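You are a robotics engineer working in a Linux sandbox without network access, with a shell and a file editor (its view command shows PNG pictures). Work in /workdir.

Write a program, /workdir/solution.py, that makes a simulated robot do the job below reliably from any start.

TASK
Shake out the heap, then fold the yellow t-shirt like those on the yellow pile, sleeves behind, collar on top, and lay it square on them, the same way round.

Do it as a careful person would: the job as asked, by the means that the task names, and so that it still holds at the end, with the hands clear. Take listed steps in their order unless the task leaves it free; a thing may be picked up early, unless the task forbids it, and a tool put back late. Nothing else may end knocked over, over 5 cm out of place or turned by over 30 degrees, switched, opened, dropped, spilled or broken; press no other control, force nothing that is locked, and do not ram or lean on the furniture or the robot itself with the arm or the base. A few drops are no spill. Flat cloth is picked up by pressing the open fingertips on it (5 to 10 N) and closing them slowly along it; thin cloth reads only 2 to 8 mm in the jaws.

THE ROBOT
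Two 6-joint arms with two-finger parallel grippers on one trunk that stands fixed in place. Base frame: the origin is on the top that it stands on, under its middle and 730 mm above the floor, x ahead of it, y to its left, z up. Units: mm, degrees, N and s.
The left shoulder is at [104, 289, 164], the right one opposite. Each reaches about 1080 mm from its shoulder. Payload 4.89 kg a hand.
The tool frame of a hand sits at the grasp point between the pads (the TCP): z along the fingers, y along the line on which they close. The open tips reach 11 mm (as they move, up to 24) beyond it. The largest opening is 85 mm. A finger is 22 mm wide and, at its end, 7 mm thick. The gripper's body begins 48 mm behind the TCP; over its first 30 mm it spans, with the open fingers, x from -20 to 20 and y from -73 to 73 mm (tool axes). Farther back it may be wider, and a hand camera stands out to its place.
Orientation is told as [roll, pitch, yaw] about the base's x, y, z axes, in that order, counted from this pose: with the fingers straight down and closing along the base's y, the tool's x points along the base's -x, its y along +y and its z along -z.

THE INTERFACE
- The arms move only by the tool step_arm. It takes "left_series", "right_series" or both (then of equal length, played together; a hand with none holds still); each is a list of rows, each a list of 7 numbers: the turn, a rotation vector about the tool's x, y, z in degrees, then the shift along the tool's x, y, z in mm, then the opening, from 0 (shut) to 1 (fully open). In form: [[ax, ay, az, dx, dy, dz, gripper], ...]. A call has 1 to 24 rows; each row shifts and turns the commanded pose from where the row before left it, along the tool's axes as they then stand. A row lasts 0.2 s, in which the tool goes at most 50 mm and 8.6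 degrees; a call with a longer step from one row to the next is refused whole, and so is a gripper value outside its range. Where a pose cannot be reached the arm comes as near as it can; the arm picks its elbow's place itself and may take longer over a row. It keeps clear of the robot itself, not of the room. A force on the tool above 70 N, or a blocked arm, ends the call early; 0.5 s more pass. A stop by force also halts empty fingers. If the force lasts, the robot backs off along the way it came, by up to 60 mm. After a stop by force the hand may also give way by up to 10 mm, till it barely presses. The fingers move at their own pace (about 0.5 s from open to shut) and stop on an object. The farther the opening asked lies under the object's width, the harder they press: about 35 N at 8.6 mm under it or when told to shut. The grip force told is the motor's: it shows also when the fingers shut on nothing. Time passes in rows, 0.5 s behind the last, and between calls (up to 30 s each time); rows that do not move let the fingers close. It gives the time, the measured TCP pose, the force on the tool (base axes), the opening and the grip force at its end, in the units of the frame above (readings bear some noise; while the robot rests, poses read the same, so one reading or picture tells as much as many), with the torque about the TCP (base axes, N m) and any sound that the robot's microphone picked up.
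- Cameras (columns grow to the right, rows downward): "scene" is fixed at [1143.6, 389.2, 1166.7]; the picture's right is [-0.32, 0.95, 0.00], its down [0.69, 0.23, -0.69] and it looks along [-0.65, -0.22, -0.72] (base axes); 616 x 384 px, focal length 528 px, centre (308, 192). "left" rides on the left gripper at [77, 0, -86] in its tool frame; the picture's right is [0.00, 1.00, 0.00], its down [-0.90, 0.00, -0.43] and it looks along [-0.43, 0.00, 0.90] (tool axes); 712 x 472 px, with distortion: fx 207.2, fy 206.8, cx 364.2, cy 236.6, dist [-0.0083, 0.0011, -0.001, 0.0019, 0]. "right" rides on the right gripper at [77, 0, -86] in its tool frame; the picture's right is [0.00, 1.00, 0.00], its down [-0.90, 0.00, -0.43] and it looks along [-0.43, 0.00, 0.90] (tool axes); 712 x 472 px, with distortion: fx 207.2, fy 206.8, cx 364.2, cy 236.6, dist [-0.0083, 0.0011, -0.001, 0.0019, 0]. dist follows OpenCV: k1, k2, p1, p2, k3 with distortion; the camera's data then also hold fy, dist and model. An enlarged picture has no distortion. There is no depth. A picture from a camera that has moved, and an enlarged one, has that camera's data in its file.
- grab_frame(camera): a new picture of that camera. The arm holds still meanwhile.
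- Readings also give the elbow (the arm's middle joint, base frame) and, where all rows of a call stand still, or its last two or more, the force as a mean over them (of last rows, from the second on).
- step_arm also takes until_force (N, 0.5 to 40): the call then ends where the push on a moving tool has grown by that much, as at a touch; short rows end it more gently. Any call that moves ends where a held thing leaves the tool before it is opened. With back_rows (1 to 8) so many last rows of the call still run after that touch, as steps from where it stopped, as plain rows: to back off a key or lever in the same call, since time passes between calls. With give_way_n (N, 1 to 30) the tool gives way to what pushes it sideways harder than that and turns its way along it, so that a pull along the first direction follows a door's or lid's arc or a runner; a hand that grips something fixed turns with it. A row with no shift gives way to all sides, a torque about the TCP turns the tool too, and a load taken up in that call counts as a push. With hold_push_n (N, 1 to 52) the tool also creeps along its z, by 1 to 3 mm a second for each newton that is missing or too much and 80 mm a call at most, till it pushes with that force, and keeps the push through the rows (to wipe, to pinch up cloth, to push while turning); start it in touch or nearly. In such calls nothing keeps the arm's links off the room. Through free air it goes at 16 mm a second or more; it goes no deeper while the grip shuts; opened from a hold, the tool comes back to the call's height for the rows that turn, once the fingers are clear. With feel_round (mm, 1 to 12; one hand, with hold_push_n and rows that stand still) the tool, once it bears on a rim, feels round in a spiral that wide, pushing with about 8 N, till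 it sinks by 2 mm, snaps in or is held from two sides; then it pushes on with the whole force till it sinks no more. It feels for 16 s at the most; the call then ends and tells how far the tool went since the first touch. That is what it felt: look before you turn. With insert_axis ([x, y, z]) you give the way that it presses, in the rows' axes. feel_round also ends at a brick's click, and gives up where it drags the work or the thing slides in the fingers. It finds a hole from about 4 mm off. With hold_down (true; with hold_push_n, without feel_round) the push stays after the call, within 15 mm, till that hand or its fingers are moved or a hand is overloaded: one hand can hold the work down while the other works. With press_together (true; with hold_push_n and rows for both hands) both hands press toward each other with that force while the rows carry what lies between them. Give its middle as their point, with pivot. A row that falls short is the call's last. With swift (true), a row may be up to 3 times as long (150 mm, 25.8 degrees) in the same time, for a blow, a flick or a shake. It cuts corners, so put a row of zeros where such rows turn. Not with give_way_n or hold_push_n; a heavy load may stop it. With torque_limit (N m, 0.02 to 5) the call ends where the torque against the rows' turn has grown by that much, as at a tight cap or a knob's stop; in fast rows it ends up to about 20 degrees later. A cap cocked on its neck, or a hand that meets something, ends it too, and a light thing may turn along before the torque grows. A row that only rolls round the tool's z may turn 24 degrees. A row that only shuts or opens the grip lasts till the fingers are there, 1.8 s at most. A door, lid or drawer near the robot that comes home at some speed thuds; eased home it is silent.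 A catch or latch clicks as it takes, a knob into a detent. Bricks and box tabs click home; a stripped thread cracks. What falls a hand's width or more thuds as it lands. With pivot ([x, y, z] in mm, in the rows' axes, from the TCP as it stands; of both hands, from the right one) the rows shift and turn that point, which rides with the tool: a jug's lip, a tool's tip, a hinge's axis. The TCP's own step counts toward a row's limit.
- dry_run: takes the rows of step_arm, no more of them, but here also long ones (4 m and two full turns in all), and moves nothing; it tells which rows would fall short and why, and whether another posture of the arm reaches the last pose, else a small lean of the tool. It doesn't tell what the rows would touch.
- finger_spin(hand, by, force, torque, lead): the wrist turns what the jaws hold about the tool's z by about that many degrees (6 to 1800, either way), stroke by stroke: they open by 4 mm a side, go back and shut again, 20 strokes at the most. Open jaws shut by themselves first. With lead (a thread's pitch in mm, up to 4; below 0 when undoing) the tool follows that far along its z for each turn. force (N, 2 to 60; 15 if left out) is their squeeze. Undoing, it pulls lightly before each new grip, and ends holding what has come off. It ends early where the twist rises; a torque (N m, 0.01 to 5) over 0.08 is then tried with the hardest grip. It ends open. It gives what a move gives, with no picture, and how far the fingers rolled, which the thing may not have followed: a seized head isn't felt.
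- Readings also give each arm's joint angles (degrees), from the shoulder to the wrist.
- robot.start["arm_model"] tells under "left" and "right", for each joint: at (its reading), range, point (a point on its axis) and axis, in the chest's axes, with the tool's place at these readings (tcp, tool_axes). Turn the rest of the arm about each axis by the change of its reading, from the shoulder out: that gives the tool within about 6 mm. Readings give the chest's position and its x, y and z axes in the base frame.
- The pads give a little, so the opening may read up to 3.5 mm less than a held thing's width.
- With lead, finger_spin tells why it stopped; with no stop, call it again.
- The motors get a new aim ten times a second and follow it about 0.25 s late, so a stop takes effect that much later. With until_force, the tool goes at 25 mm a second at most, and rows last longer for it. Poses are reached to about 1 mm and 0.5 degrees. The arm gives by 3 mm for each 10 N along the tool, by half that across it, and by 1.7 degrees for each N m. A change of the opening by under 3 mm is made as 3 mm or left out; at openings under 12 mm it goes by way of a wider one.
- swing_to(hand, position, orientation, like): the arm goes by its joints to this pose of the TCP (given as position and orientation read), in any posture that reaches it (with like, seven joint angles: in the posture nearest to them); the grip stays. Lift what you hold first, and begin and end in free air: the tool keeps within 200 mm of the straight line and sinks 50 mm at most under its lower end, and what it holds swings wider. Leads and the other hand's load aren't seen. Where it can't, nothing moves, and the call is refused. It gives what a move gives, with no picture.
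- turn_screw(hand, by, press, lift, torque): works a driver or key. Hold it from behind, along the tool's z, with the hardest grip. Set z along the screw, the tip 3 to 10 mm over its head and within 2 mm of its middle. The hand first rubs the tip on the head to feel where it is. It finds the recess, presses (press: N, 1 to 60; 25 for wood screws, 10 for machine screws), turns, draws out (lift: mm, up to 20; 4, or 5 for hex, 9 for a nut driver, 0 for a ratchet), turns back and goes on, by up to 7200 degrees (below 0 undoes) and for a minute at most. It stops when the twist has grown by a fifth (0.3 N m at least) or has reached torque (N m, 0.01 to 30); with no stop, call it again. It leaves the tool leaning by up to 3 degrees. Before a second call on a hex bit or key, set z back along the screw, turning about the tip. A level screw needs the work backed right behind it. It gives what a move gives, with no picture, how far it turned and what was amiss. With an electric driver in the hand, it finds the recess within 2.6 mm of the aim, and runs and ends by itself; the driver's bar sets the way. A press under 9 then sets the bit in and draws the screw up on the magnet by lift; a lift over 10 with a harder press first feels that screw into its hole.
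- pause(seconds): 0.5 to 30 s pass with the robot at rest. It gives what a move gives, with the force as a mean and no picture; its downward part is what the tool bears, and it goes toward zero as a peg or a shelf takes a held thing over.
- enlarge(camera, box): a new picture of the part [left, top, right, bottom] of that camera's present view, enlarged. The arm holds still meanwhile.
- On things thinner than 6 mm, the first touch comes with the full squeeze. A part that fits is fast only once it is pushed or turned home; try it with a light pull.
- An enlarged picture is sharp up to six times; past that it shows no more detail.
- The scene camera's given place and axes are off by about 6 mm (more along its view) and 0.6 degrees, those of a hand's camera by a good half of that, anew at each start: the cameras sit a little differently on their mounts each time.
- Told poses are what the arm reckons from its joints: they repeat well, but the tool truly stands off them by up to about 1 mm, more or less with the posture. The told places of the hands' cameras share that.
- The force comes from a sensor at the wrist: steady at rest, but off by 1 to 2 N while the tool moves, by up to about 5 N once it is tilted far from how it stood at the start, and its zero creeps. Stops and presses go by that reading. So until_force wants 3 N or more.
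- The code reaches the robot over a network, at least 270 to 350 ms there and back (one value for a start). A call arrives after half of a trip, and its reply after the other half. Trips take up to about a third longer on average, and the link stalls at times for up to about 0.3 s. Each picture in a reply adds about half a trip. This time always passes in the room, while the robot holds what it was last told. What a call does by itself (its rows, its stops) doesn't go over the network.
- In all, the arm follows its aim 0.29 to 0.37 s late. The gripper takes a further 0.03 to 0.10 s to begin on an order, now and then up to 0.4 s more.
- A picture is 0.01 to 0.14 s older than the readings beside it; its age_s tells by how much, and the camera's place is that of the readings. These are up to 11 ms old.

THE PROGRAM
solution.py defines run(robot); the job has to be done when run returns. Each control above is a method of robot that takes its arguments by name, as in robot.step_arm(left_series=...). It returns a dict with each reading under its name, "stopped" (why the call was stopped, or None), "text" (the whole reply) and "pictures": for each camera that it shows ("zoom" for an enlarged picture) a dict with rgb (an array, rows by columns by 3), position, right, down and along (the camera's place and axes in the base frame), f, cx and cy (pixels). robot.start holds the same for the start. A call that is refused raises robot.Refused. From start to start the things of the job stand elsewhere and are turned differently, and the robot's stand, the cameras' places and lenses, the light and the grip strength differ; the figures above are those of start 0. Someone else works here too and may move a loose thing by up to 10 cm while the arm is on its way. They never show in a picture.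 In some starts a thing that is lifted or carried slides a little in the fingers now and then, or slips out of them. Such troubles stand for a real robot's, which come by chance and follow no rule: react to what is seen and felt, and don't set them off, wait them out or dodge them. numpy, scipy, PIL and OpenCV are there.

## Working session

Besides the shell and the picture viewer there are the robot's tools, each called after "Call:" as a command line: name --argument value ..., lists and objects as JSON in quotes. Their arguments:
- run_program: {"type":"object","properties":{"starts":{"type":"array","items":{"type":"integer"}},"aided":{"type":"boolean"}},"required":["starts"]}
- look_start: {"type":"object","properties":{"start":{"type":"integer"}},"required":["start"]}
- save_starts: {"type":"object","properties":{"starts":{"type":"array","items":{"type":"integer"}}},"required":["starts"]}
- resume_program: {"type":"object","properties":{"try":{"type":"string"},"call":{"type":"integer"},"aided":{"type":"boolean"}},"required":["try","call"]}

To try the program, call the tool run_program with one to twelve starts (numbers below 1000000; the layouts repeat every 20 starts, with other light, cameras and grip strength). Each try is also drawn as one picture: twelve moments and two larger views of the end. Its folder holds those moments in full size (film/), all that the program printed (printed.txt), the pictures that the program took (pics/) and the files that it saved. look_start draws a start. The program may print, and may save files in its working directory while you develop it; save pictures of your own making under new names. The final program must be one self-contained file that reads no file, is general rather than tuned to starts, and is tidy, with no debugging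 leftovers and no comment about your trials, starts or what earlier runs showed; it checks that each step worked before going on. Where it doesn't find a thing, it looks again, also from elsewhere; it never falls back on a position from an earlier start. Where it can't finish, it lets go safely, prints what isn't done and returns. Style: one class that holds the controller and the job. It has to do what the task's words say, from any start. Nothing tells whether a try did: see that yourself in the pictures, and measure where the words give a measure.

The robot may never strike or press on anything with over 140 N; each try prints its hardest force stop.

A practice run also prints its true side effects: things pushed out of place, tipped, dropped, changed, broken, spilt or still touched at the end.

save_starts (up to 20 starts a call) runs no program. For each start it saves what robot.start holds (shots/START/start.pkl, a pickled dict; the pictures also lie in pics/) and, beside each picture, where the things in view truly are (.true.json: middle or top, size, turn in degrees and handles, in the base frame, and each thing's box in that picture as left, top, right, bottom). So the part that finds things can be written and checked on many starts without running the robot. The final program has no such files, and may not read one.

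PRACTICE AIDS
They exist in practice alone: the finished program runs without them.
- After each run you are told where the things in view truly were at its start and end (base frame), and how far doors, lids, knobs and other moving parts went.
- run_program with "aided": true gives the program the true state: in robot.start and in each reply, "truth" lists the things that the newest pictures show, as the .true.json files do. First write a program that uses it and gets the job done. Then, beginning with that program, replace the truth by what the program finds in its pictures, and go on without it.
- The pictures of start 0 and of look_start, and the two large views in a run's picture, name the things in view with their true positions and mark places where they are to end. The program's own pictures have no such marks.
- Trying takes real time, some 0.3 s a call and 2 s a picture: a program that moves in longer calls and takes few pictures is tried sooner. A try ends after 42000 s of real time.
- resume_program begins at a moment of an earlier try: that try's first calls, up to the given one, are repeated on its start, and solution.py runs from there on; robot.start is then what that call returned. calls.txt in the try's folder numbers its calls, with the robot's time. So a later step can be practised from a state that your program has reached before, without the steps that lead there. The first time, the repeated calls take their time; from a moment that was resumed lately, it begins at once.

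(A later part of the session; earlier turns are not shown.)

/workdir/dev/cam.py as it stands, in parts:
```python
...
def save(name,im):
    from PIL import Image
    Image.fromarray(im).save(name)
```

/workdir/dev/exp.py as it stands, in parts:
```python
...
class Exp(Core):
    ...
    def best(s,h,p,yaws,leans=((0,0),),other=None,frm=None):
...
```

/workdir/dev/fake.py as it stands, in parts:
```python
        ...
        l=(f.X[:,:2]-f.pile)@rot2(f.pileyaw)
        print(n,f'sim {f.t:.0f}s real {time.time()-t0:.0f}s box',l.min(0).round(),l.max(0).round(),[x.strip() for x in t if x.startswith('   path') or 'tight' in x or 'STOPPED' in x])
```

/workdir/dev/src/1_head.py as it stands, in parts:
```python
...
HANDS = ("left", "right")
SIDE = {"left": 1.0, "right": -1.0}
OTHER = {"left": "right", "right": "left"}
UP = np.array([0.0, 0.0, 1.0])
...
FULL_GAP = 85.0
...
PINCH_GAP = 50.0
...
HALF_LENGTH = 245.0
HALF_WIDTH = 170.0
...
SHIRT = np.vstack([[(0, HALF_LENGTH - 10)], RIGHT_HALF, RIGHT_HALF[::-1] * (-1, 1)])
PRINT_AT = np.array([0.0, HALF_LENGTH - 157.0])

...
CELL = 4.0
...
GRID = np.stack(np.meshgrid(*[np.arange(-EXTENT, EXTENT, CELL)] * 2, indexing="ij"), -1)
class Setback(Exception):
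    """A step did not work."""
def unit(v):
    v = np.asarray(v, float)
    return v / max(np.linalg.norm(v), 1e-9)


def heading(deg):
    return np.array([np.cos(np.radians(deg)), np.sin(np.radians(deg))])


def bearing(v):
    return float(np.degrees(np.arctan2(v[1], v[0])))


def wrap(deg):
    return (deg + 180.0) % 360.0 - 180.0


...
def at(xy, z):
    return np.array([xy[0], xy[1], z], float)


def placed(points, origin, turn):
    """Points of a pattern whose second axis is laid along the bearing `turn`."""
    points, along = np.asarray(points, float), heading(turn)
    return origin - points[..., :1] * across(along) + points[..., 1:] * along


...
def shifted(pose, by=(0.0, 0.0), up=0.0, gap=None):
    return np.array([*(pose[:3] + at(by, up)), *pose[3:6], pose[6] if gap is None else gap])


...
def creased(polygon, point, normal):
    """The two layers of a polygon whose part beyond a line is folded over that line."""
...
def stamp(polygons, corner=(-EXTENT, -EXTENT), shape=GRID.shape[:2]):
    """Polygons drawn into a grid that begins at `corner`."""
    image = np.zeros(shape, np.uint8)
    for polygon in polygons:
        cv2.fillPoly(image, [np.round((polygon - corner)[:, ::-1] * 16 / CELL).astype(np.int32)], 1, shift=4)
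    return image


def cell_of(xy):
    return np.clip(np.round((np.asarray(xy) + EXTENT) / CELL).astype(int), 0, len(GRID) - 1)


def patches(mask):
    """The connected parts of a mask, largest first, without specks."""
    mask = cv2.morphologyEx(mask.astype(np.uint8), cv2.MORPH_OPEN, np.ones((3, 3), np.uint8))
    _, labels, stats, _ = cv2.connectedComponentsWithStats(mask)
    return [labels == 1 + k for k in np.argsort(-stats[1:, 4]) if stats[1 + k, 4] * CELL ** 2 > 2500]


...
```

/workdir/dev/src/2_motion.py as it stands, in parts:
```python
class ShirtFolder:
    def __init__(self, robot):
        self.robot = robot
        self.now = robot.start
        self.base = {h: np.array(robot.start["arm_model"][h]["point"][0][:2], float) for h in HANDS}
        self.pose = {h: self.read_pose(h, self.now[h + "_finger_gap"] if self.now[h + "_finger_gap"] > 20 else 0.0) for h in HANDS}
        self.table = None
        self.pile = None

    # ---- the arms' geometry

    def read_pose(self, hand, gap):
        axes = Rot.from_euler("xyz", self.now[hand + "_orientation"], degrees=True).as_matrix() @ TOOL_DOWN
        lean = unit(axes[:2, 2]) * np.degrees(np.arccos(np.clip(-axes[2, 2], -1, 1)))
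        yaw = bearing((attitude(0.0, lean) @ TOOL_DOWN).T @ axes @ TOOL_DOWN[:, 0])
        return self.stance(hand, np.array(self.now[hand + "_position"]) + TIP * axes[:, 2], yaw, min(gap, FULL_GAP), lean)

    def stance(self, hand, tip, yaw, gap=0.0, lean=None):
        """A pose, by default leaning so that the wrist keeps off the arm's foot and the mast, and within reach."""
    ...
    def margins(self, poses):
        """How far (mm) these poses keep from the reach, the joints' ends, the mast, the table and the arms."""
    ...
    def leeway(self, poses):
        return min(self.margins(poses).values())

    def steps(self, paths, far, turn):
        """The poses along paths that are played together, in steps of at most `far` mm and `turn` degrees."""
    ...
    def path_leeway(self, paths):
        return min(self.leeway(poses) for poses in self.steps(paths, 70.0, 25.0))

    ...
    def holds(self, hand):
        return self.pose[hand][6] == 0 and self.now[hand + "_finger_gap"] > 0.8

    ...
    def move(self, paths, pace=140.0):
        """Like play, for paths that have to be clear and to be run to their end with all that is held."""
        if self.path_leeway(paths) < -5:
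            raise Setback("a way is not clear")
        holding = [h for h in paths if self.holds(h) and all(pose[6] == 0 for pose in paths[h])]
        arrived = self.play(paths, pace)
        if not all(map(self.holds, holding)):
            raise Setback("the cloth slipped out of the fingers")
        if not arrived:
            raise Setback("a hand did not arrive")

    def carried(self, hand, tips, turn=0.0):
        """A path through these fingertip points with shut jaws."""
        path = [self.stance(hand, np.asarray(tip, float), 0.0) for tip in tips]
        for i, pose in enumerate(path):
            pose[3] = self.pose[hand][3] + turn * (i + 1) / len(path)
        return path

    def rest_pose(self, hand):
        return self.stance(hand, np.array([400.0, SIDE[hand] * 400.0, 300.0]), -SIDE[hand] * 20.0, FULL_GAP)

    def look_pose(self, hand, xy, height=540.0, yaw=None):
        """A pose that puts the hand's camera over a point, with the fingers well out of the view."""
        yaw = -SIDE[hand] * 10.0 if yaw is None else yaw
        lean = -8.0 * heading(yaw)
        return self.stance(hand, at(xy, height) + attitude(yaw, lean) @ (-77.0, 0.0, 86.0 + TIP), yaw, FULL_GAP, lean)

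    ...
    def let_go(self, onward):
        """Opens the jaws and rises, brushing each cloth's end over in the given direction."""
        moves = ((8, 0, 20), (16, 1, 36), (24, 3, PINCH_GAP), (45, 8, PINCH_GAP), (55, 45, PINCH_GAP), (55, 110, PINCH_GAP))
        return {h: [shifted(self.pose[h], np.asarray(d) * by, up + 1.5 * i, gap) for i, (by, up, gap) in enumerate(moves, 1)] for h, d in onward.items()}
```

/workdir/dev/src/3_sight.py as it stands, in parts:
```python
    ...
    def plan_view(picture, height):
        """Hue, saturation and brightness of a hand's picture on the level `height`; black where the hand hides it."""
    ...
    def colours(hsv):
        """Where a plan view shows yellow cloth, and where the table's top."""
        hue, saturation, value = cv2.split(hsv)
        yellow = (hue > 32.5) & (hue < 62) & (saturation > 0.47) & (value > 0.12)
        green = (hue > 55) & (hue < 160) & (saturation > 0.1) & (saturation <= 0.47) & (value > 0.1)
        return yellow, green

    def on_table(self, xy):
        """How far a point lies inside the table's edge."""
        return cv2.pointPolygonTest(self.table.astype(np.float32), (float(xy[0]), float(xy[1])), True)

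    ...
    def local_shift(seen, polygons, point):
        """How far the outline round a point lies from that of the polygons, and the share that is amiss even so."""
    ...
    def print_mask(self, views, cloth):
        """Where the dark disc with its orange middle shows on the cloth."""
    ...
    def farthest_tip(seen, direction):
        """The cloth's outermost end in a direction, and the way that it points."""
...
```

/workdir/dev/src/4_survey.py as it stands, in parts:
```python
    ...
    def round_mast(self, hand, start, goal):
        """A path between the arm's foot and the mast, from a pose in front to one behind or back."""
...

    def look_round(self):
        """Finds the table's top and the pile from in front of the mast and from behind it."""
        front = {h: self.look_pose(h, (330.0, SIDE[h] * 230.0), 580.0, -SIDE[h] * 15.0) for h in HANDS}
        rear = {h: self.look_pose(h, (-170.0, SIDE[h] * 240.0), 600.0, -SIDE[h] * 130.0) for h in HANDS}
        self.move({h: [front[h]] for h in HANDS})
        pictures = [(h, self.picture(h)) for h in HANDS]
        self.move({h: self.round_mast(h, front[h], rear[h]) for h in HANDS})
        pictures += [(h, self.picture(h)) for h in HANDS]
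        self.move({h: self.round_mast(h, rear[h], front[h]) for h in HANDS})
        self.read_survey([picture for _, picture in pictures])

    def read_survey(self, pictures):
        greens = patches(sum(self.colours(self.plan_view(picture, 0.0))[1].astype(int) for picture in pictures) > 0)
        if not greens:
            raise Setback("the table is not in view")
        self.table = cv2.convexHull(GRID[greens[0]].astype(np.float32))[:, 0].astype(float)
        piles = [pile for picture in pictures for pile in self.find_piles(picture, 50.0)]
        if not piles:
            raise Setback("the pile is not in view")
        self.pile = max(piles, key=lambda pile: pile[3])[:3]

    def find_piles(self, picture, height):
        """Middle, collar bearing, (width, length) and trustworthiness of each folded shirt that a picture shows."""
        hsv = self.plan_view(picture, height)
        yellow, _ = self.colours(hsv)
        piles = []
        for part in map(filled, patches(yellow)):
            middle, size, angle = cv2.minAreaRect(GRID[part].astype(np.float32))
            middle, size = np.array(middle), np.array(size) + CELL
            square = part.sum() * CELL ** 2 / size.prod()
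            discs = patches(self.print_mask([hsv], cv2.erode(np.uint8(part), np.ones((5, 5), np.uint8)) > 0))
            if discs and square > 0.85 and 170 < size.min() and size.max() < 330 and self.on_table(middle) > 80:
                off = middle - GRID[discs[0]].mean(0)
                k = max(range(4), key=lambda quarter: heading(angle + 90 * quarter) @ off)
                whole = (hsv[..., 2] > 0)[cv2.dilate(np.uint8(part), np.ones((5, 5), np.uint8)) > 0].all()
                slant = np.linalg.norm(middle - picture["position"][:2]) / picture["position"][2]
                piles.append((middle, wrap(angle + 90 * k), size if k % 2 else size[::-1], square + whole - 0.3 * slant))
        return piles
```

View /workdir/pics/a.png

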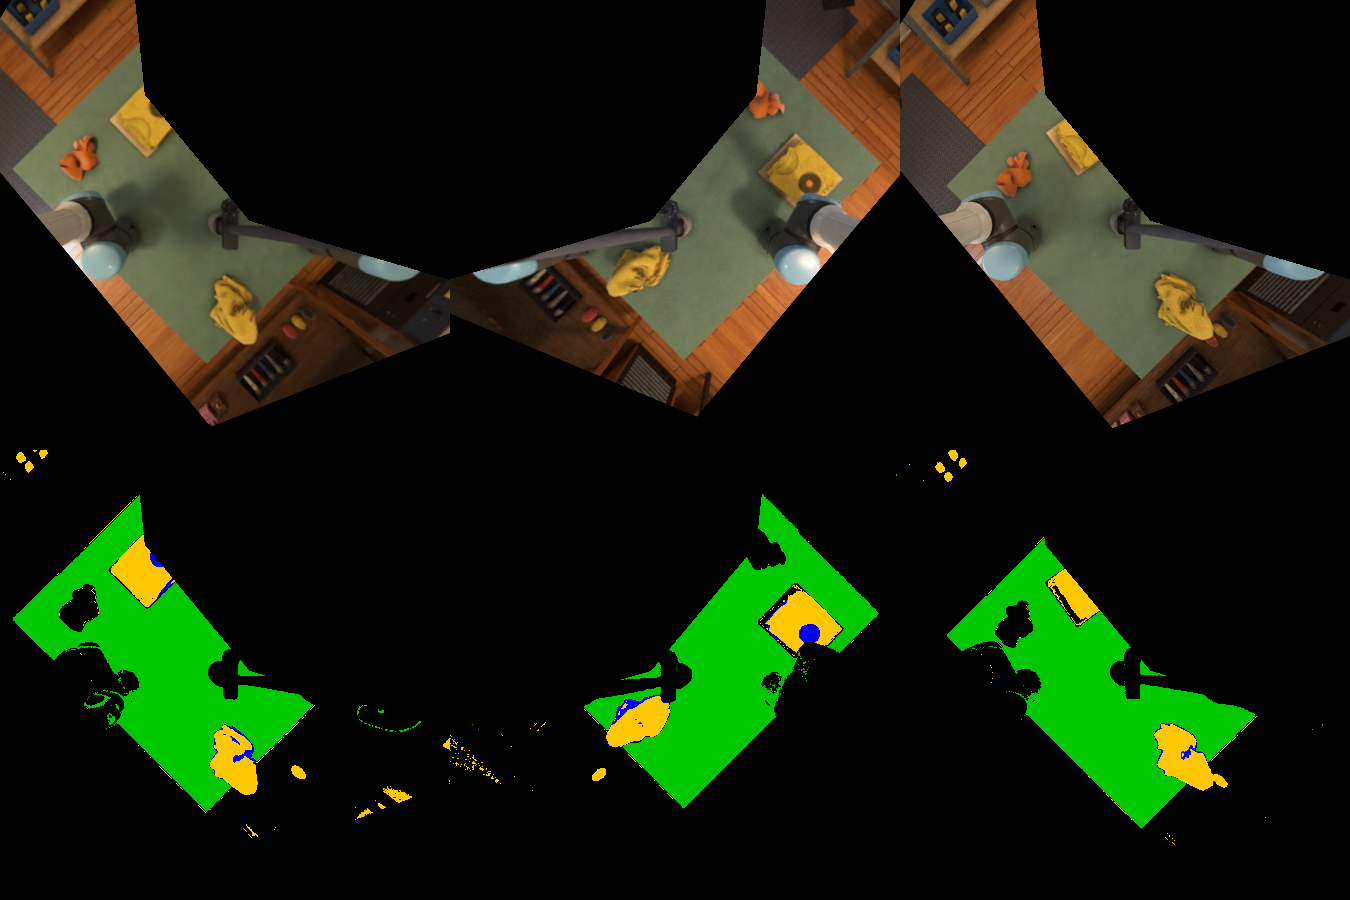

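```bash
cd /workdir/dev/src
python3 - <<'E'
s=open('4_survey.py').read()
s=s[:s.index('    def look_round')]+'''    def look_round(self):
        """Finds the table's top and the pile, from in front of the mast and from behind it."""
        front = {h: self.look_pose(h, (330.0, SIDE[h] * 230.0), 580.0, -SIDE[h] * 15.0) for h in HANDS}
        rear = {h: self.look_pose(h, (-150.0, SIDE[h] * 280.0), 600.0, -SIDE[h] * 85.0) for h in HANDS}
        self.move({h: [front[h]] for h in HANDS})
        pictures = [self.picture(h) for h in HANDS]
        self.move({h: self.round_mast(h, front[h], rear[h]) for h in HANDS})
        pictures += [self.picture(h) for h in HANDS]
        for middle in self.read_survey(pictures):
            self.carrier = min(HANDS, key=lambda h: np.linalg.norm(middle - self.base[h]))
            self.pile = self.measure_pile(middle)
            self.move({self.carrier: [rear[self.carrier]]})
            if self.pile:
                break
        self.move({h: self.round_mast(h, rear[h], front[h]) for h in HANDS})
        if not self.pile:
            raise Setback("the pile is not in view")

    def read_survey(self, pictures):
        """Notes the table's outline and returns the middles of the yellow things on it, the hindmost first."""
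        greens = patches(sum(self.colours(self.plan_view(picture, 0.0))[1].astype(int) for picture in pictures) > 0)
        if not greens:
            raise Setback("the table is not in view")
        self.table = cv2.convexHull(GRID[greens[0]].astype(np.float32))[:, 0].astype(float)
        yellow = sum(self.colours(self.plan_view(picture, 40.0))[0].astype(int) for picture in pictures) > 0
        middles = [GRID[part].mean(0) for part in patches(yellow) if part.sum() * CELL ** 2 > 12000]
        return sorted((m for m in middles if self.on_table(m) > 60 and m[0] < 60), key=lambda m: m[0])

    def view_over(self, hand, xy, height):
        """The clear pose nearest to having the hand's camera over a point behind the mast."""
        for pull in (0.0, 60.0, 120.0, 180.0, 240.0):
            spot = xy + pull * unit(np.array([-200.0, SIDE[hand] * 230.0]) - xy)
            for yaw in (120.0, 150.0, 90.0, 180.0, 60.0):
                pose = self.look_pose(hand, spot, height, -SIDE[hand] * yaw)
                if self.path_leeway({hand: [pose]}) > 8:
                    return pose
        raise Setback("the pile is out of reach")

    def measure_pile(self, middle):
        """Middle, collar bearing and (width, length) of the pile's top shirt, looked at from close by."""
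        found = None
        for _ in range(3):
            self.move({self.carrier: [self.view_over(self.carrier, middle, 500.0)]})
            found = self.folded_shirt(self.plan_view(self.picture(self.carrier), PILE_HEIGHT), middle)
            if not found or np.linalg.norm(found[0] - middle) < 40:
                break
            middle = found[0]
        return found

    def folded_shirt(self, hsv, near):
        """Middle, collar bearing and (width, length) of a folded shirt that a plan view shows near a point, or None."""
        yellow = self.colours(hsv)[0] & (np.linalg.norm(GRID - near, axis=-1) < 270)
        if yellow.sum() * CELL ** 2 < 12000:
            return None
        hue, saturation = np.median(hsv[yellow], axis=0)[:2]
        for part in patches(yellow & (hsv[..., 0] > hue - 5) & (hsv[..., 1] > 0.84 * saturation))[:1]:
            part = stamp([cv2.convexHull(GRID[part].astype(np.float32))[:, 0]]) > 0
            middle, angle, size = outline_box(GRID[part])
            discs = patches(self.print_mask([hsv], cv2.erode(np.uint8(part), np.ones((5, 5), np.uint8)) > 0))
            if discs and part.sum() * CELL ** 2 > 0.85 * size.prod() and 160 < size.min() and size.max() < 330:
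                k = max(range(4), key=lambda quarter: heading(angle + 90 * quarter) @ (middle - GRID[discs[0]].mean(0)))
                return middle, wrap(angle + 90 * k), size if k % 2 else size[::-1]
        return None

'''
open('4_survey.py','w').write(s)
s=open('1_head.py').read()
s=s.replace("PRINT_AT =","PILE_HEIGHT = 50.0\nPRINT_AT =")
s+='''def outline_box(points):
    """Middle, bearing and size (along that bearing, across it) of the rectangle that a patch fills best."""
    def box(angle):
        axes = np.array([heading(angle), heading(angle + 90.0)])
        low, high = np.percentile(points @ axes.T, [3, 97], axis=0)
        return (low + high) / 2 @ axes, angle, (high - low) / 0.94

    return min(map(box, np.arange(0.0, 90.0, 1.0)), key=lambda found: found[2].prod())


'''
open('1_head.py','w').write(s)
s=open('2_motion.py').read()
s=s.replace("        self.pile = None\n","        self.pile = None\n        self.carrier = None\n")
open('2_motion.py','w').write(s)
E
cat > 5_open.py <<'E'
    # ---- opening the shirt out

    def choose_layout(self):
        """Picks the middle and collar bearing at which the shirt is folded, by the room on the table."""
        self.hem_hand, self.top_hand = self.carrier, OTHER[self.carrier]
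        side, options = SIDE[self.top_hand], []
        for tilt, out, along in itertools.product(range(0, 26, 5), range(190, 260, 10), range(-20, 140, 10)):
            turn = side * (90.0 - tilt)
            middle = out * heading(-side * tilt) + along * heading(turn)
            far_hem, far_sleeve, near_hem, near_sleeve = placed(
                [(side * u, v) for u, v in ((185, 50 - HALF_LENGTH), (250, HALF_LENGTH - 150), (-130, 25 - HALF_LENGTH), (-200, HALF_LENGTH - 135))], middle, turn)
            room = [self.on_table(far_hem), self.on_table(far_sleeve) + 10, out - 195.0, np.linalg.norm(near_sleeve) - 135,
                    np.linalg.norm(near_hem - self.base[self.hem_hand]) - 215, np.linalg.norm(near_sleeve - self.base[self.top_hand]) - 215]
            options.append((min(room) + 0.05 * sum(min(r, 40) for r in room), middle, turn))
        _, self.middle, self.turn = max(options, key=lambda option: option[0])

    def shake_heap(self):
        """Takes the heap by its top, shakes it and draws it out on the table."""
        self.move({h: [self.look_pose(h, (300.0, SIDE[h] * 190.0))] for h in HANDS})
        cloth = self.look(HANDS, 30.0)[0] > 0
        spot = GRID.reshape(-1, 2)[cv2.distanceTransform(np.uint8(cloth), cv2.DIST_L2, 5).argmax()]
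        hand = self.hem_hand
        self.move({OTHER[hand]: [self.rest_pose(OTHER[hand])]})
        yaw = max((-SIDE[hand] * turn for turn in (45, 75, 15, 105)), key=lambda y: min(15, self.leeway({hand: self.stance(hand, at(spot, 20), y)})))
        for height in (72.0, 40.0, 16.0):
            over = self.stance(hand, at(spot, height), yaw, FULL_GAP)
            self.move({hand: [shifted(over, up=up) for up in (120, 50, 15, 0)] + [shifted(over, up=2 * i, gap=gap) for i, gap in enumerate((40, 0, 0), 1)]})
            if self.holds(hand):
                break
        else:
            self.move({hand: [shifted(self.pose[hand], up=60, gap=PINCH_GAP)]})
            if not self.pinch({hand: (spot, heading(yaw + 90))}):
                raise Setback("the heap could not be picked up")
        side = SIDE[hand]
        shakes = [(300, -side * 110 + side * 25 * (-1) ** i, 470 + 45 * (-1) ** i) for i in range(5)]
        self.move({hand: self.carried(hand, [at(spot, 260)] + shakes, turn=-side * 45 - self.pose[hand][3])}, 110.0)
        self.move({hand: self.carried(hand, [(300, -side * 110, 320), (290, side * 80, 110), (280, side * 190, 45)])}, 70.0)
        self.move({hand: self.let_go({hand: (0, 0)})[hand] + [self.rest_pose(hand)], OTHER[hand]: [self.pose[OTHER[hand]]] * 5 + [self.side_look(OTHER[hand], -side * 70)]})

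    def side_look(self, hand, y):
        return self.look_pose(hand, (290.0, y), 430.0, -SIDE[hand] * 10.0)

    def pinch_trailing_end(self, hand, then):
        """Pinches the end of the cloth that lies farthest towards the hand's own side."""
        for _ in range(3):
            tip, outward = self.farthest_tip(self.look([hand])[0], np.array([0.0, SIDE[hand]]))
            if self.pinch({hand: (tip - 42.0 * outward, outward)}, then):
                return
            self.move({hand: [shifted(self.pose[hand], up=80, gap=PINCH_GAP), self.side_look(hand, tip[1])]})
        raise Setback("the cloth's end could not be pinched")

    def find_hem_corner(self):
        """Hangs the shirt from the end that hung lowest; what then hangs lowest is a corner of the hem."""
        hand, other, side = self.top_hand, self.hem_hand, SIDE[self.top_hand]
        high, low, wide = np.array([300, -side * 70, 620.0]), np.array([300, side * 270, 235.0]), np.array([210, side * 285, 400.0])
        self.pinch_trailing_end(hand, [{hand: (tip, 0.0)} for tip in (high, low, wide)])
        lift = [self.pose[hand][:3] + 60 * UP, (300, 0, 320), high, high - 70 * UP, high, high - 70 * UP, high]
        self.move({hand: self.carried(hand, lift)}, 100.0)
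        draw = self.carried(hand, [(300, -side * 70, 530), (300, side * 130, 300), low])
        self.move({hand: draw, other: [self.pose[other]] * 2 + [self.side_look(other, -side * 170)]}, 70.0)
        self.pinch_trailing_end(other, [{other: (np.array([x, -side * 285, z]), 0.0)} for x, z in ((210, 400.0), (480, 40.0))])
        return np.linalg.norm(self.pose[hand][:3] - self.pose[other][:3])

    def spread(self, slack_width, height):
        """Raises both hands and draws them apart till the cloth is taut; returns how far apart they are."""
        self.move({h: self.carried(h, [self.pose[h][:3] + 50 * UP, (370, SIDE[h] * slack_width / 2, height)]) for h in HANDS}, 100.0)
        self.play({h: self.carried(h, [(370, SIDE[h] * (slack_width / 2 + 95), height)]) for h in HANDS}, until_force=3.0)
        if not all(map(self.holds, HANDS)):
            raise Setback("the cloth slipped out of the fingers")
        return self.pose["left"][1] - self.pose["right"][1] - 16.0

    def lay_outward(self, ys, depth, raised=(0.0, 0.0)):
        """Lays cloth that hangs `depth` under both hands on the table, drawing it away from the mast."""
        near = 200.0 if depth < 400 else 150.0
        path = [(near, depth + 45, 0), (near, depth, 0), (near + 0.55 * depth, 0.45 * depth, 0.6), (near + 0.95 * depth, 40.0, 1)]
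        self.move({h: self.carried(h, [(x + k * extra, y, z + (1 - k) * extra) for x, z, k in path]) for h, y, extra in zip(HANDS, ys, raised)}, 75.0)

    def pinch_sleeve(self):
        """From a shirt laid doubled along a diagonal, takes a sleeve that lies free; tells whether it is the one over the held hem corner."""
        hand, hem = self.top_hand, self.pose[self.hem_hand][:2]
        line = self.pose[hand][:2] - hem
        self.move({hand: self.let_go({hand: (0, 0)})[hand][:3] + [shifted(self.pose[hand], up=90, gap=PINCH_GAP), self.look_pose(hand, (300.0, SIDE[hand] * 60.0), 500.0)]})
        seen = self.look([hand])[0] * (GRID[..., 0] < hem[0] - 70)
        corner, mirror = np.array([15 - HALF_WIDTH, 15 - HALF_LENGTH]), (SIDE[hand], 1.0)
        slants = np.arange(14.0, 55.0, 5.0)

        def doubled(points, slant):
            along, beside = (points - corner) @ heading(90 - slant), (points - corner) @ heading(-slant)
            return np.stack([-np.abs(beside), along], -1) * mirror

        shapes = [[doubled(layer, slant) for layer in creased(SHIRT, corner, heading(-slant))] for slant in slants]
        k, origin, turn, _ = self.match(seen, shapes, bearing(line) + np.array([-9.0, 0.0, 9.0]), hem)
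        same_side = slants[k] > 31
        edge, inside = np.array([(205.0, HALF_LENGTH - 88), (185.0, HALF_LENGTH - 117)]) * (-1 if same_side else 1, 1)
        edge, inside = placed(doubled(np.array([edge, inside]), slants[k]), origin, turn)
        outward = unit(edge - inside)
        spot = self.edge_along(seen, inside, outward) - 33.0 * outward
        ahead = [{hand: (np.array([x, SIDE[hand] * 220, z]), 0.0), self.hem_hand: (np.array([x, -SIDE[hand] * 170, z]), 0.0)} for x, z in ((150, 450.0), (520, 40.0))]
        if not self.pinch({hand: (spot, outward)}, ahead):
            raise Setback("the sleeve could not be pinched")
        return same_side

    @staticmethod
    def edge_along(seen, start, outward):
        """Where the cloth ends on a line through a point near its edge."""
        line = start + np.arange(-60.0, 100.0, 2.0)[:, None] * outward
        inside = np.where(seen[tuple(cell_of(line).T)] > 0, 1, -1)
        return line[np.argmax(np.cumsum(inside))]

    def drop_far_side(self):
        self.move({h: path[:3] + [shifted(path[2], up=90), self.look_pose(h, (300.0, SIDE[h] * 190.0))] for h, path in self.let_go({h: (1, 0) for h in HANDS}).items()})

    def open_out(self):
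        """From any state to the shirt lying roughly flat across the table."""
        self.shake_heap()
        side = SIDE[self.top_hand]
        width = self.spread(self.find_hem_corner() - 70.0, 400.0)
        for _ in range(3):
            self.lay_outward((width / 2, -width / 2), 320.0)
            if self.pinch_sleeve():
                width = self.spread(300.0, 480.0)
                self.lay_outward((width / 2 + side * 25, -width / 2 + side * 25), 410.0)
                return self.drop_far_side()
            width = self.spread(470.0, 400.0)
        raise Setback("the shirt did not open")

E
cat > 6_fold.py <<'E'
    # ---- folding

    def side_edges(self, seen, polygons, middle, turn, side):
        """For each hand the edge to pinch on one side (+1 or -1) of the flat shirt, with its place in the pattern."""
        outward = placed((side, 0.0), np.zeros(2), turn)
        choices = {
            self.hem_hand: ((HALF_WIDTH, -HALF_LENGTH), [(HALF_WIDTH - 30, up - HALF_LENGTH) for up in range(26, 130, 10)]),
            self.top_hand: ((245, HALF_LENGTH - 140), [(218 - 8 * k, HALF_LENGTH - 132 - 2 * k) for k in range(7)]),
        }
        edges, spots, amiss = {}, {}, 0.0
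        for hand, (feature, points) in choices.items():
            shift, wrong = self.local_shift(seen, polygons, placed(np.multiply(feature, (side, 1)), middle, turn))
            points = np.array(points, float) * (side, 1)
            point = max(points, key=lambda p: min(self.on_table(placed(p, middle + shift, turn) + (PINCH_GAP + 4) * outward), 6.0))
            edges[hand], spots[hand] = (placed(point, middle + shift, turn), outward), np.abs(point[0]) * np.array([1, 0]) + (0, point[1])
            amiss = max(amiss, wrong + np.linalg.norm(shift) / 400)
        return edges, spots, amiss

    def fold_near_side(self):
        """Turns the shirt over till it lies face down, then lays it in its place with the near side folded in."""
        for _ in range(4):
            seen, views = self.look(HANDS)
            _, middle, turn, amiss = self.match(seen, [[SHIRT]], self.turn + np.arange(-45.0, 70.0, 9.0) * SIDE[self.top_hand])
            if amiss > 0.3:
                raise Setback("the shirt does not lie open")
            disc = np.linalg.norm(GRID - placed(PRINT_AT, middle, turn), axis=-1) < 70
            face_up = (self.print_mask(views, seen > 0) & disc).sum() * CELL ** 2 > 2500
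            edges, spots, flaw = self.side_edges(seen, [placed(SHIRT, middle, turn)], middle, turn, -SIDE[self.top_hand])
            final = not face_up and flaw < 0.2
            square = SIDE[self.top_hand] * 90.0
            route = self.near_fold_route(spots) if final else {h: [(150.0, SIDE[self.top_hand] * (v + 45), 450.0)] for h, (_, v) in spots.items()}
            spin = wrap((self.turn if final else square) - turn)
            if not self.pinch(edges, [{h: (np.array(route[h][i]), spin) for h in HANDS} for i in range(len(route["left"]))]):
                self.move({h: [shifted(self.pose[h], up=3, gap=PINCH_GAP), shifted(self.pose[h], up=80, gap=PINCH_GAP), self.look_pose(h, (300.0, SIDE[h] * 190.0))] for h in HANDS})
                continue
            lift = {h: [self.pose[h][:3] + 50 * UP, route[h][0] if final else (330.0, route[h][0][1], 455.0 + u - 140)] for h, (u, _) in spots.items()}
            self.move({h: self.carried(h, lift[h], spin) for h in HANDS}, 100.0)
            if final:
                self.move({h: self.carried(h, route[h][1:4]) for h in HANDS}, 70.0)
                self.move({h: self.carried(h, route[h][4:]) for h in HANDS}, 40.0)
                return self.finish_fold({h: heading(self.turn - square) for h in HANDS})
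            self.lay_outward([route[h][0][1] for h in HANDS], 400.0, [spots[h][0] - 140 for h in HANDS])
            self.drop_far_side()
        raise Setback("the shirt would not lie flat and face down")

    def fold_line(self, along):
        """How far from the shirt's middle line the sides are folded; a little less at the hem, which lies hidden."""
        return self.pile[2][0] / 2 - np.interp(along, [-HALF_LENGTH, HALF_LENGTH], [self.taper, -self.taper / 3]) - 2.0

    def near_fold_route(self, spots):
        """The fingertips' way from the hanging shirt to the folded near side."""
        outward, routes = heading(self.turn - SIDE[self.top_hand] * 90.0), {}
        for hand, (u, v) in spots.items():
            flat, extra, flap = self.middle - u * outward + v * heading(self.turn), u - 140.0, u - self.fold_line(v)
            taut = 45.0 + 0.4 * extra
            way = [(480 + extra, 440 + extra), (400 + extra, 340 + extra), (150 + 0.6 * extra, 150 + 0.8 * extra), (0.2 * taut, taut),
                   (0.55 * flap + 5, 18 + 0.6 * flap), (1.1 * flap, 14 + 0.62 * flap), (1.65 * flap - 3, 14 + 0.35 * flap), (2 * flap - 6, 14.0)]
            routes[hand] = [at(flat + out * outward, z) for out, z in way]
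        return routes

    def finish_fold(self, onward):
        paths = self.let_go(onward)
        self.move({h: path[:5] for h, path in paths.items()}, 48.0)
        self.move({h: paths.get(h, [self.pose[h]])[-1:] + [self.look_pose(h, (270.0, SIDE[h] * 190.0))] for h in HANDS})

    def fold_far_side(self):
        side = SIDE[self.top_hand]
        for _ in range(3):
            seen, _ = self.look(HANDS)
            widths = np.arange(80.0, 175.0, 8.0)
            shapes = [creased(SHIRT, np.array([-side * width, 0.0]), np.array([-side, 0.0])) for width in widths]
            k, middle, turn, amiss = self.match(seen, shapes, self.turn + np.array([-9.0, 0.0, 9.0]))
            if amiss > 0.15 or widths[k] > 135:
                raise Setback("the near side is not folded in")
            edges, spots, _ = self.side_edges(seen, [placed(layer, middle, turn) for layer in shapes[k]], middle, turn, side)
            routes = {}
            for hand, (spot, outward) in edges.items():
                u, v = spots[hand]
                flap = (spot - middle) @ outward - self.fold_line(v) + np.clip(widths[k] - self.fold_line(0.0), -10, 10) / 2
                way = [(0.15 * flap, 16 + 0.3 * flap), (0.55 * flap, 16 + 0.6 * flap), (1.1 * flap, 14 + 0.62 * flap), (1.65 * flap - 3, 16 + 0.35 * flap), (2 * flap - 6, 17.0)]
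                routes[hand] = [at(spot - back * outward, z) for back, z in way]
            if self.pinch(edges, [{h: (routes[h][-1], 0.0) for h in HANDS}]):
                self.move({h: self.carried(h, routes[h]) for h in HANDS}, 40.0)
                return self.finish_fold({h: -edges[h][1] for h in HANDS})
            self.move({h: [shifted(self.pose[h], up=3, gap=PINCH_GAP), shifted(self.pose[h], up=80, gap=PINCH_GAP), self.look_pose(h, (270.0, SIDE[h] * 190.0))] for h in HANDS})
        raise Setback("the far side could not be pinched")

    def seen_box(self, seen, turn):
        """Middle, lengthwise direction and (width, length) of the folded cloth, whose length lies about along `turn`."""
        middle, angle, size = outline_box(GRID[seen > 0])
        k = max(range(4), key=lambda quarter: heading(angle + 90 * quarter) @ heading(turn))
        return middle, heading(angle + 90 * k), size if k % 2 else size[::-1]

    def fold_in_half(self):
        seen, _ = self.look(HANDS)
        middle, along, (width, length) = self.seen_box(seen, self.turn)
        if width > self.pile[2][0] + 45 or length < 400:
            raise Setback("the sides are not folded in")
        hand, outward = (self.top_hand, along) if self.collar_over else (self.hem_hand, -along)
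        spot = self.edge_along(seen, middle + outward * length / 2, outward) - 32.0 * outward
        goal = self.edge_along(seen, middle - outward * length / 2, -outward) + (40.0 if self.collar_over else 32.0) * outward
        span = np.linalg.norm(goal - spot)
        route = [at(spot + (goal - spot) * share, 20 + span * rise) for share, rise in ((0.03, 0.08), (0.2, 0.24), (0.5, 0.32), (0.78, 0.22), (0.95, 0.07), (1.0, 0.0))]
        self.move({OTHER[hand]: [self.rest_pose(OTHER[hand])]})
        if not self.pinch({hand: (spot, outward)}, [{hand: (tip, 0.0)} for tip in route[2:]]):
            raise Setback("the end could not be pinched")
        self.move({hand: self.carried(hand, route)}, 48.0)
        path = self.let_go({hand: -outward})[hand]
        self.move({hand: path}, 48.0)
        self.move({hand: [self.look_pose(hand, (270.0, SIDE[hand] * 190.0))]})
        self.move({OTHER[hand]: [self.look_pose(OTHER[hand], (270.0, -SIDE[hand] * 190.0))]})

    # ---- onto the pile

    def carry_to_pile(self):
        hand = self.carrier
        seen, _ = self.look(HANDS, 15.0)
        middle, along, (_, length) = self.seen_box(seen, self.turn)
        outward = -along if self.collar_over else along
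        spot = self.edge_along(seen, middle + outward * length / 2, outward) - 42.0 * outward
        centre, collar, size = self.pile
        way, hang = heading(collar), length - 42.0
        goal = centre + way * (length / 2 - 42.0)
        spin = wrap(collar - bearing(-along) + SIDE[hand] * 90.0) - SIDE[hand] * 90.0
        route = [at(goal - way * hang * back, PILE_HEIGHT + 16 + hang * rise) for back, rise in ((1.1, 1.2), (1.1, 1.0), (0.7, 0.86), (0.35, 0.58), (0.12, 0.28), (0.0, 0.0))]
        self.move({OTHER[hand]: [self.rest_pose(OTHER[hand])]})
        if not self.pinch({hand: (spot, outward)}, [{hand: (tip, spin)} for tip in (route[0], route[-1])], 14.0):
            raise Setback("the folded shirt could not be pinched")
        self.move({hand: self.carried(hand, [at(spot - outward * hang * back, 20 + hang * rise) for back, rise in ((0.05, 0.25), (0.3, 0.7), (0.7, 1.0), (0.9, 1.5))])}, 48.0)
        over = self.carried(hand, route[:1], spin)[0]
        self.move({hand: self.round_mast(hand, self.pose[hand], shifted(over, up=40))}, 60.0)
        self.move({hand: self.carried(hand, route)}, 40.0)
        self.move({hand: self.let_go({hand: way})[hand]}, 48.0)
        self.move({hand: [self.view_over(hand, centre, 500.0)]})
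        return self.folded_shirt(self.plan_view(self.picture(hand), PILE_HEIGHT + 20), centre)

E
cat > ../wrap.py <<'E'

# ---------------- development wrapper
import time, traceback
from PIL import Image
def fmt(x):
    if isinstance(x,np.ndarray): return str(np.round(x).astype(int).tolist()).replace(' ','')
    if isinstance(x,(float,np.floating)): return f'{x:.2f}' if abs(x)<3 else f'{x:.0f}'
    if isinstance(x,(tuple,list)): return '('+','.join(map(fmt,x))+')'
    if isinstance(x,dict): return '{'+' '.join(f'{k[0]}:{fmt(v)}' for k,v in x.items())+'}'
    return str(x)
class Dev(ShirtFolder):
    def __init__(s,robot):
        super().__init__(robot); s.f=open('log.txt','w'); s.t0=time.time(); s.k=0; s.im=None; s.tr=None; s.truth()
    def say(s,*a): print(*map(fmt,a),file=s.f,flush=True)
    def where(s):
        return next(f'{f.name}' for f in traceback.extract_stack()[::-1] if f.name not in('where','play','move','look','picture','match','pinch','<dictcomp>','<listcomp>','finish_fold'))
    def truth(s):
        for t in s.now.get('truth',[]):
            if t['name']=='yellow band t-shirt':
                c=fmt(np.array(t['own_corners']+[t['neck']]))+f" open {t['lies_open']} top {t['top_z']:.0f}"; s.T=t
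                if c[:40]!=s.tr: s.say('    truth',c)
                s.tr=c[:40]
    def picture(s,c):
        p=super().picture(c); s.truth(); return p
    def move(s,paths,pace=140.0):
        m,why,pos=min(((min(d.values()),min(d,key=d.get),p) for p in s.steps(paths,70.,25.) for d in [s.margins(p)]),key=lambda a:a[0])
        if m<6: s.say('   path',s.where(),m,why,pos)
        return super().move(paths,pace)
    def play(s,paths,pace=48.0,**o):
        ok=super().play(paths,pace,**o); n=s.now
        s.say(f"[{time.time()-s.t0:.0f}|{n['t']}]",s.where(),'PINCH' if 'hold_push_n' in o else '','' if ok else 'SHORT '+str(n['stopped'])[:90],*[f"{h[0]}{fmt(s.read_pose(h,0)[:4])} F{np.linalg.norm(n[h+'_contact_force']):.0f} g{n[h+'_finger_gap']}/{n[h+'_finger_force']:.0f}" for h in paths]); return ok
    def flush(s):
        if s.im is not None: Image.fromarray(s.im).save(f'view{s.k:02d}.png')
    def px(s,P): P=np.asarray(P,float); return np.round(np.stack([(440-P[...,1])/2,(700-P[...,0])/2],-1)).astype(np.int32)
    def look(s,hands,height=3.0):
        seen,views=super().look(hands,height); s.k+=1
        rgb=[cv2.cvtColor(v,cv2.COLOR_HSV2RGB) for v in views]; w=[sum(s.colours(v))*1.+(v[...,2]>0)*0.01 for v in views]
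        im=(sum(r*k[...,None] for r,k in zip(rgb,w))/(sum(w)[...,None]+1e-6)*255).clip(0,255).astype(np.uint8)
        s.im=cv2.resize(im[400:205:-1,335:115:-1],None,fx=2,fy=2,interpolation=cv2.INTER_CUBIC); s.say('    view',s.k,s.where())
        cv2.polylines(s.im,[s.px(s.table)],True,(255,255,255)); cv2.putText(s.im,s.where(),(4,385),0,0.5,(255,255,255))
        if hasattr(s,'T'):
            for i,p in enumerate(s.T['own_corners']+[s.T['neck']]): cv2.putText(s.im,'hhssn'[i],tuple(s.px(p[:2])+[-3,4]),0,0.45,(255,0,0))
        s.flush(); return seen,views
    def match(s,seen,shapes,turns,origin=None):
        r=super().match(seen,shapes,turns,origin); s.say('    match',r)
        cv2.polylines(s.im,[s.px(placed(p,r[1],r[2])) for p in shapes[r[0]]],True,(0,255,255)); s.flush(); return r
    def side_edges(s,*a):
        r=super().side_edges(*a); s.say('    edges',{h:e[0] for h,e in r[0].items()},r[1],r[2]); return r
    def seen_box(s,*a):
        r=super().seen_box(*a); s.say('    box',r[0],bearing(r[1]),r[2]); return r
    def pinch(s,edges,*a):
        for spot,o in edges.values(): cv2.line(s.im,tuple(s.px(spot)),tuple(s.px(spot+o*PINCH_GAP)),(255,0,255),2)
        s.flush(); return super().pinch(edges,*a)
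def run(robot):
    s=Dev(robot)
    try: job(s)
    except Setback as e: s.say('STOPPED',e); print('STOPPED',e)
    except Exception: s.say('CRASH',traceback.format_exc()); print(traceback.format_exc())
E
cat > ../job.py <<'E'
def job(s):
    n=int(abs(s.now['right_position'][0])+abs(s.now['left_position'][1]))
    s.collar_over=n%2==0; s.taper=(4.,16.)[n//2%2]; s.say('variant',s.collar_over,s.taper)
    s.look_round(); s.say('pile',s.pile,s.carrier,'edges',s.table.sum(1).max(),(s.table[:,0]-s.table[:,1]).max())
    s.choose_layout(); s.say('layout',s.middle,s.turn)
    s.open_out(); s.fold_near_side(); s.fold_far_side(); s.fold_in_half(); s.say('result',s.carry_to_pile())
E
cat > ../build.sh <<'E'
cd /workdir; cat dev/src/[1-9]*.py dev/wrap.py dev/job.py > solution.py
E
cat > ../shape.py <<'E'
HALF=np.array([(0,-245),(170,-245),(170,40),(208,32),(260,119),(146,197),(53,245),(0,235)],float)
E
sh ../build.sh; cd /workdir; sed -i "s/if x.startswith('   path') or 'tight' in x or 'STOPPED' in x/if x.startswith('   path') or 'CRASH' in x or 'STOPPED' in x/" dev/fake.py; python3 dev/fake.py 2; cat /tmp/fake/2/log.txt | cut -c1-170
```

```text
STOPPED the shirt is not in view
2 sim 82s real 12s box [278. 837.] [ 542. 1035.] ['STOPPED the shirt is not in view']
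    truth [[421,292,2],[444,171,2],[294,280,2],[321,90,2],[246,189,2]] open 0 top 125
variant True 16
[0|1.5] look_round   l[389,214,460,-15] F0 g85.0/0 r[389,-214,460,15] F0 g85.0/0
[0|4.3] look_round   l[-145,219,480,-85] F0 g85.0/0 r[-145,-219,480,85] F0 g85.0/0
[1|6.5] measure_pile   r[-400,-206,380,120] F0 g85.0/0
[1|8.3] look_round   r[-145,-219,480,85] F0 g85.0/0
[1|10.2] look_round   l[389,214,460,-15] F0 g85.0/0 r[389,-214,460,15] F0 g85.0/0
pile ([-379,-252],-44,[215,245]) right edges 680 700
layout [269,-15] 65
[1|11.2] shake_heap   l[360,179,420,-10] F0 g85.0/0 r[360,-179,420,10] F0 g85.0/0
    view 1 shake_heap
[1|13.4] shake_heap   l[400,400,300,-20] F0 g85.0/0
[1|16.3] shake_heap   r[344,208,78,45] F0 g4.0/0
[2|19.0] shake_heap   r[300,85,515,45] F0 g4.0/0
[2|21.9] shake_heap   r[280,-190,45,45] F0 g4.0/0
[2|24.8] shake_heap   r[400,-400,300,20] F0 g85.0/0 l[350,59,310,-10] F0 g85.0/0
    truth [[303,-15,3],[339,-4,2],[294,0,2],[315,-28,17],[306,-82,24]] open 0 top 50
    view 2 pinch_trailing_end
[3|27.4] pinch_trailing_end   l[291,-4,5,5] F0 g50.0/0
[3|30.1] pinch_trailing_end PINCH  l[293,-28,2,5] F0 g4.0/0
[3|33.4] find_hem_corner   l[300,-70,620,5] F0 g4.0/0
[4|36.5] find_hem_corner   l[300,270,235,5] F0 g4.0/0 r[350,-159,310,10] F0 g85.0/0
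    truth [[313,271,244],[310,308,7],[304,273,238],[325,-39,2],[322,154,12]] open 0 top 255
    view 3 pinch_trailing_end
[4|39.0] pinch_trailing_end   r[292,-37,5,10] F0 g50.0/0
[5|41.8] pinch_trailing_end PINCH  r[288,-12,2,10] F0 g4.0/0
[5|43.7] spread   l[370,148,400,5] F0 g4.0/0 r[370,-148,400,10] F0 g4.0/0
[5|45.0] spread   l[370,243,400,5] F0 g4.0/0 r[370,-243,400,10] F0 g4.0/0
[5|48.1] lay_outward   l[504,235,40,5] F0 g4.0/0 r[504,-235,40,10] F0 g4.0/0
[6|50.4] pinch_sleeve   l[360,49,380,-10] F0 g85.0/0
    truth [[505,142,2],[373,83,2],[520,-36,2],[534,-234,32],[455,-99,2]] open 0 top 60
    view 4 pinch_sleeve
    match (4,[595,-221],76,1.06)
[6|53.1] pinch_sleeve   l[497,65,5,55] F0 g50.0/0
[7|55.8] pinch_sleeve PINCH  l[517,51,2,55] F0 g4.0/0
[7|57.9] spread   l[370,150,480,55] F0 g4.0/0 r[370,-150,480,10] F0 g4.0/0
[7|59.2] spread   l[370,245,480,55] F0 g4.0/0 r[370,-245,480,10] F0 g4.0/0
[8|62.7] lay_outward   l[540,262,40,55] F0 g4.0/0 r[540,-212,40,10] F0 g4.0/0
[8|65.0] drop_far_side   l[360,179,420,-10] F0 g85.0/0 r[360,-179,420,10] F0 g85.0/0
    truth [[508,91,117],[585,149,27],[429,198,2],[524,64,2],[514,-31,2]] open 0 top 152
    view 5 fold_near_side
    match (0,[629,243],95,0.17)
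    edges {r:[513,5] l:[402,336]} {r:[140,-219] l:[218,113]} 0.06
[9|68.4] fold_near_side   r[488,2,5,95] F0 g50.0/0 l[378,334,5,-85] F0 g50.0/0
[9|71.1] fold_near_side PINCH  r[513,4,2,95] F0 g4.0/0 l[402,336,-31,-85] F0 g0.0/0
[9|73.2] fold_near_side   l[360,179,420,-10] F0 g85.0/0 r[360,-179,420,10] F0 g85.0/0
    truth [[517,83,154],[698,115,19],[442,199,2],[524,63,2],[531,-29,2]] open 0 top 163
    view 6 fold_near_side
    match (0,[626,258],98,0.11)
    edges {r:[522,18] l:[394,344]} {r:[140,-219] l:[218,113]} 0.04
[10|76.6] fold_near_side   r[497,14,5,98] F0 g50.0/0 l[370,340,5,-82] F0 g50.0/0
[11|79.3] fold_near_side PINCH  r[522,18,2,98] F0 g4.0/0 l[394,344,-31,-82] F0 g0.0/0
[11|81.4] fold_near_side   l[360,179,420,-10] F0 g85.0/0 r[360,-179,420,10] F0 g85.0/0
    truth [[567,158,42],[570,79,-74],[680,82,102],[524,48,10],[680,2,-10]] open 0 top 113
STOPPED the shirt is not in view
```

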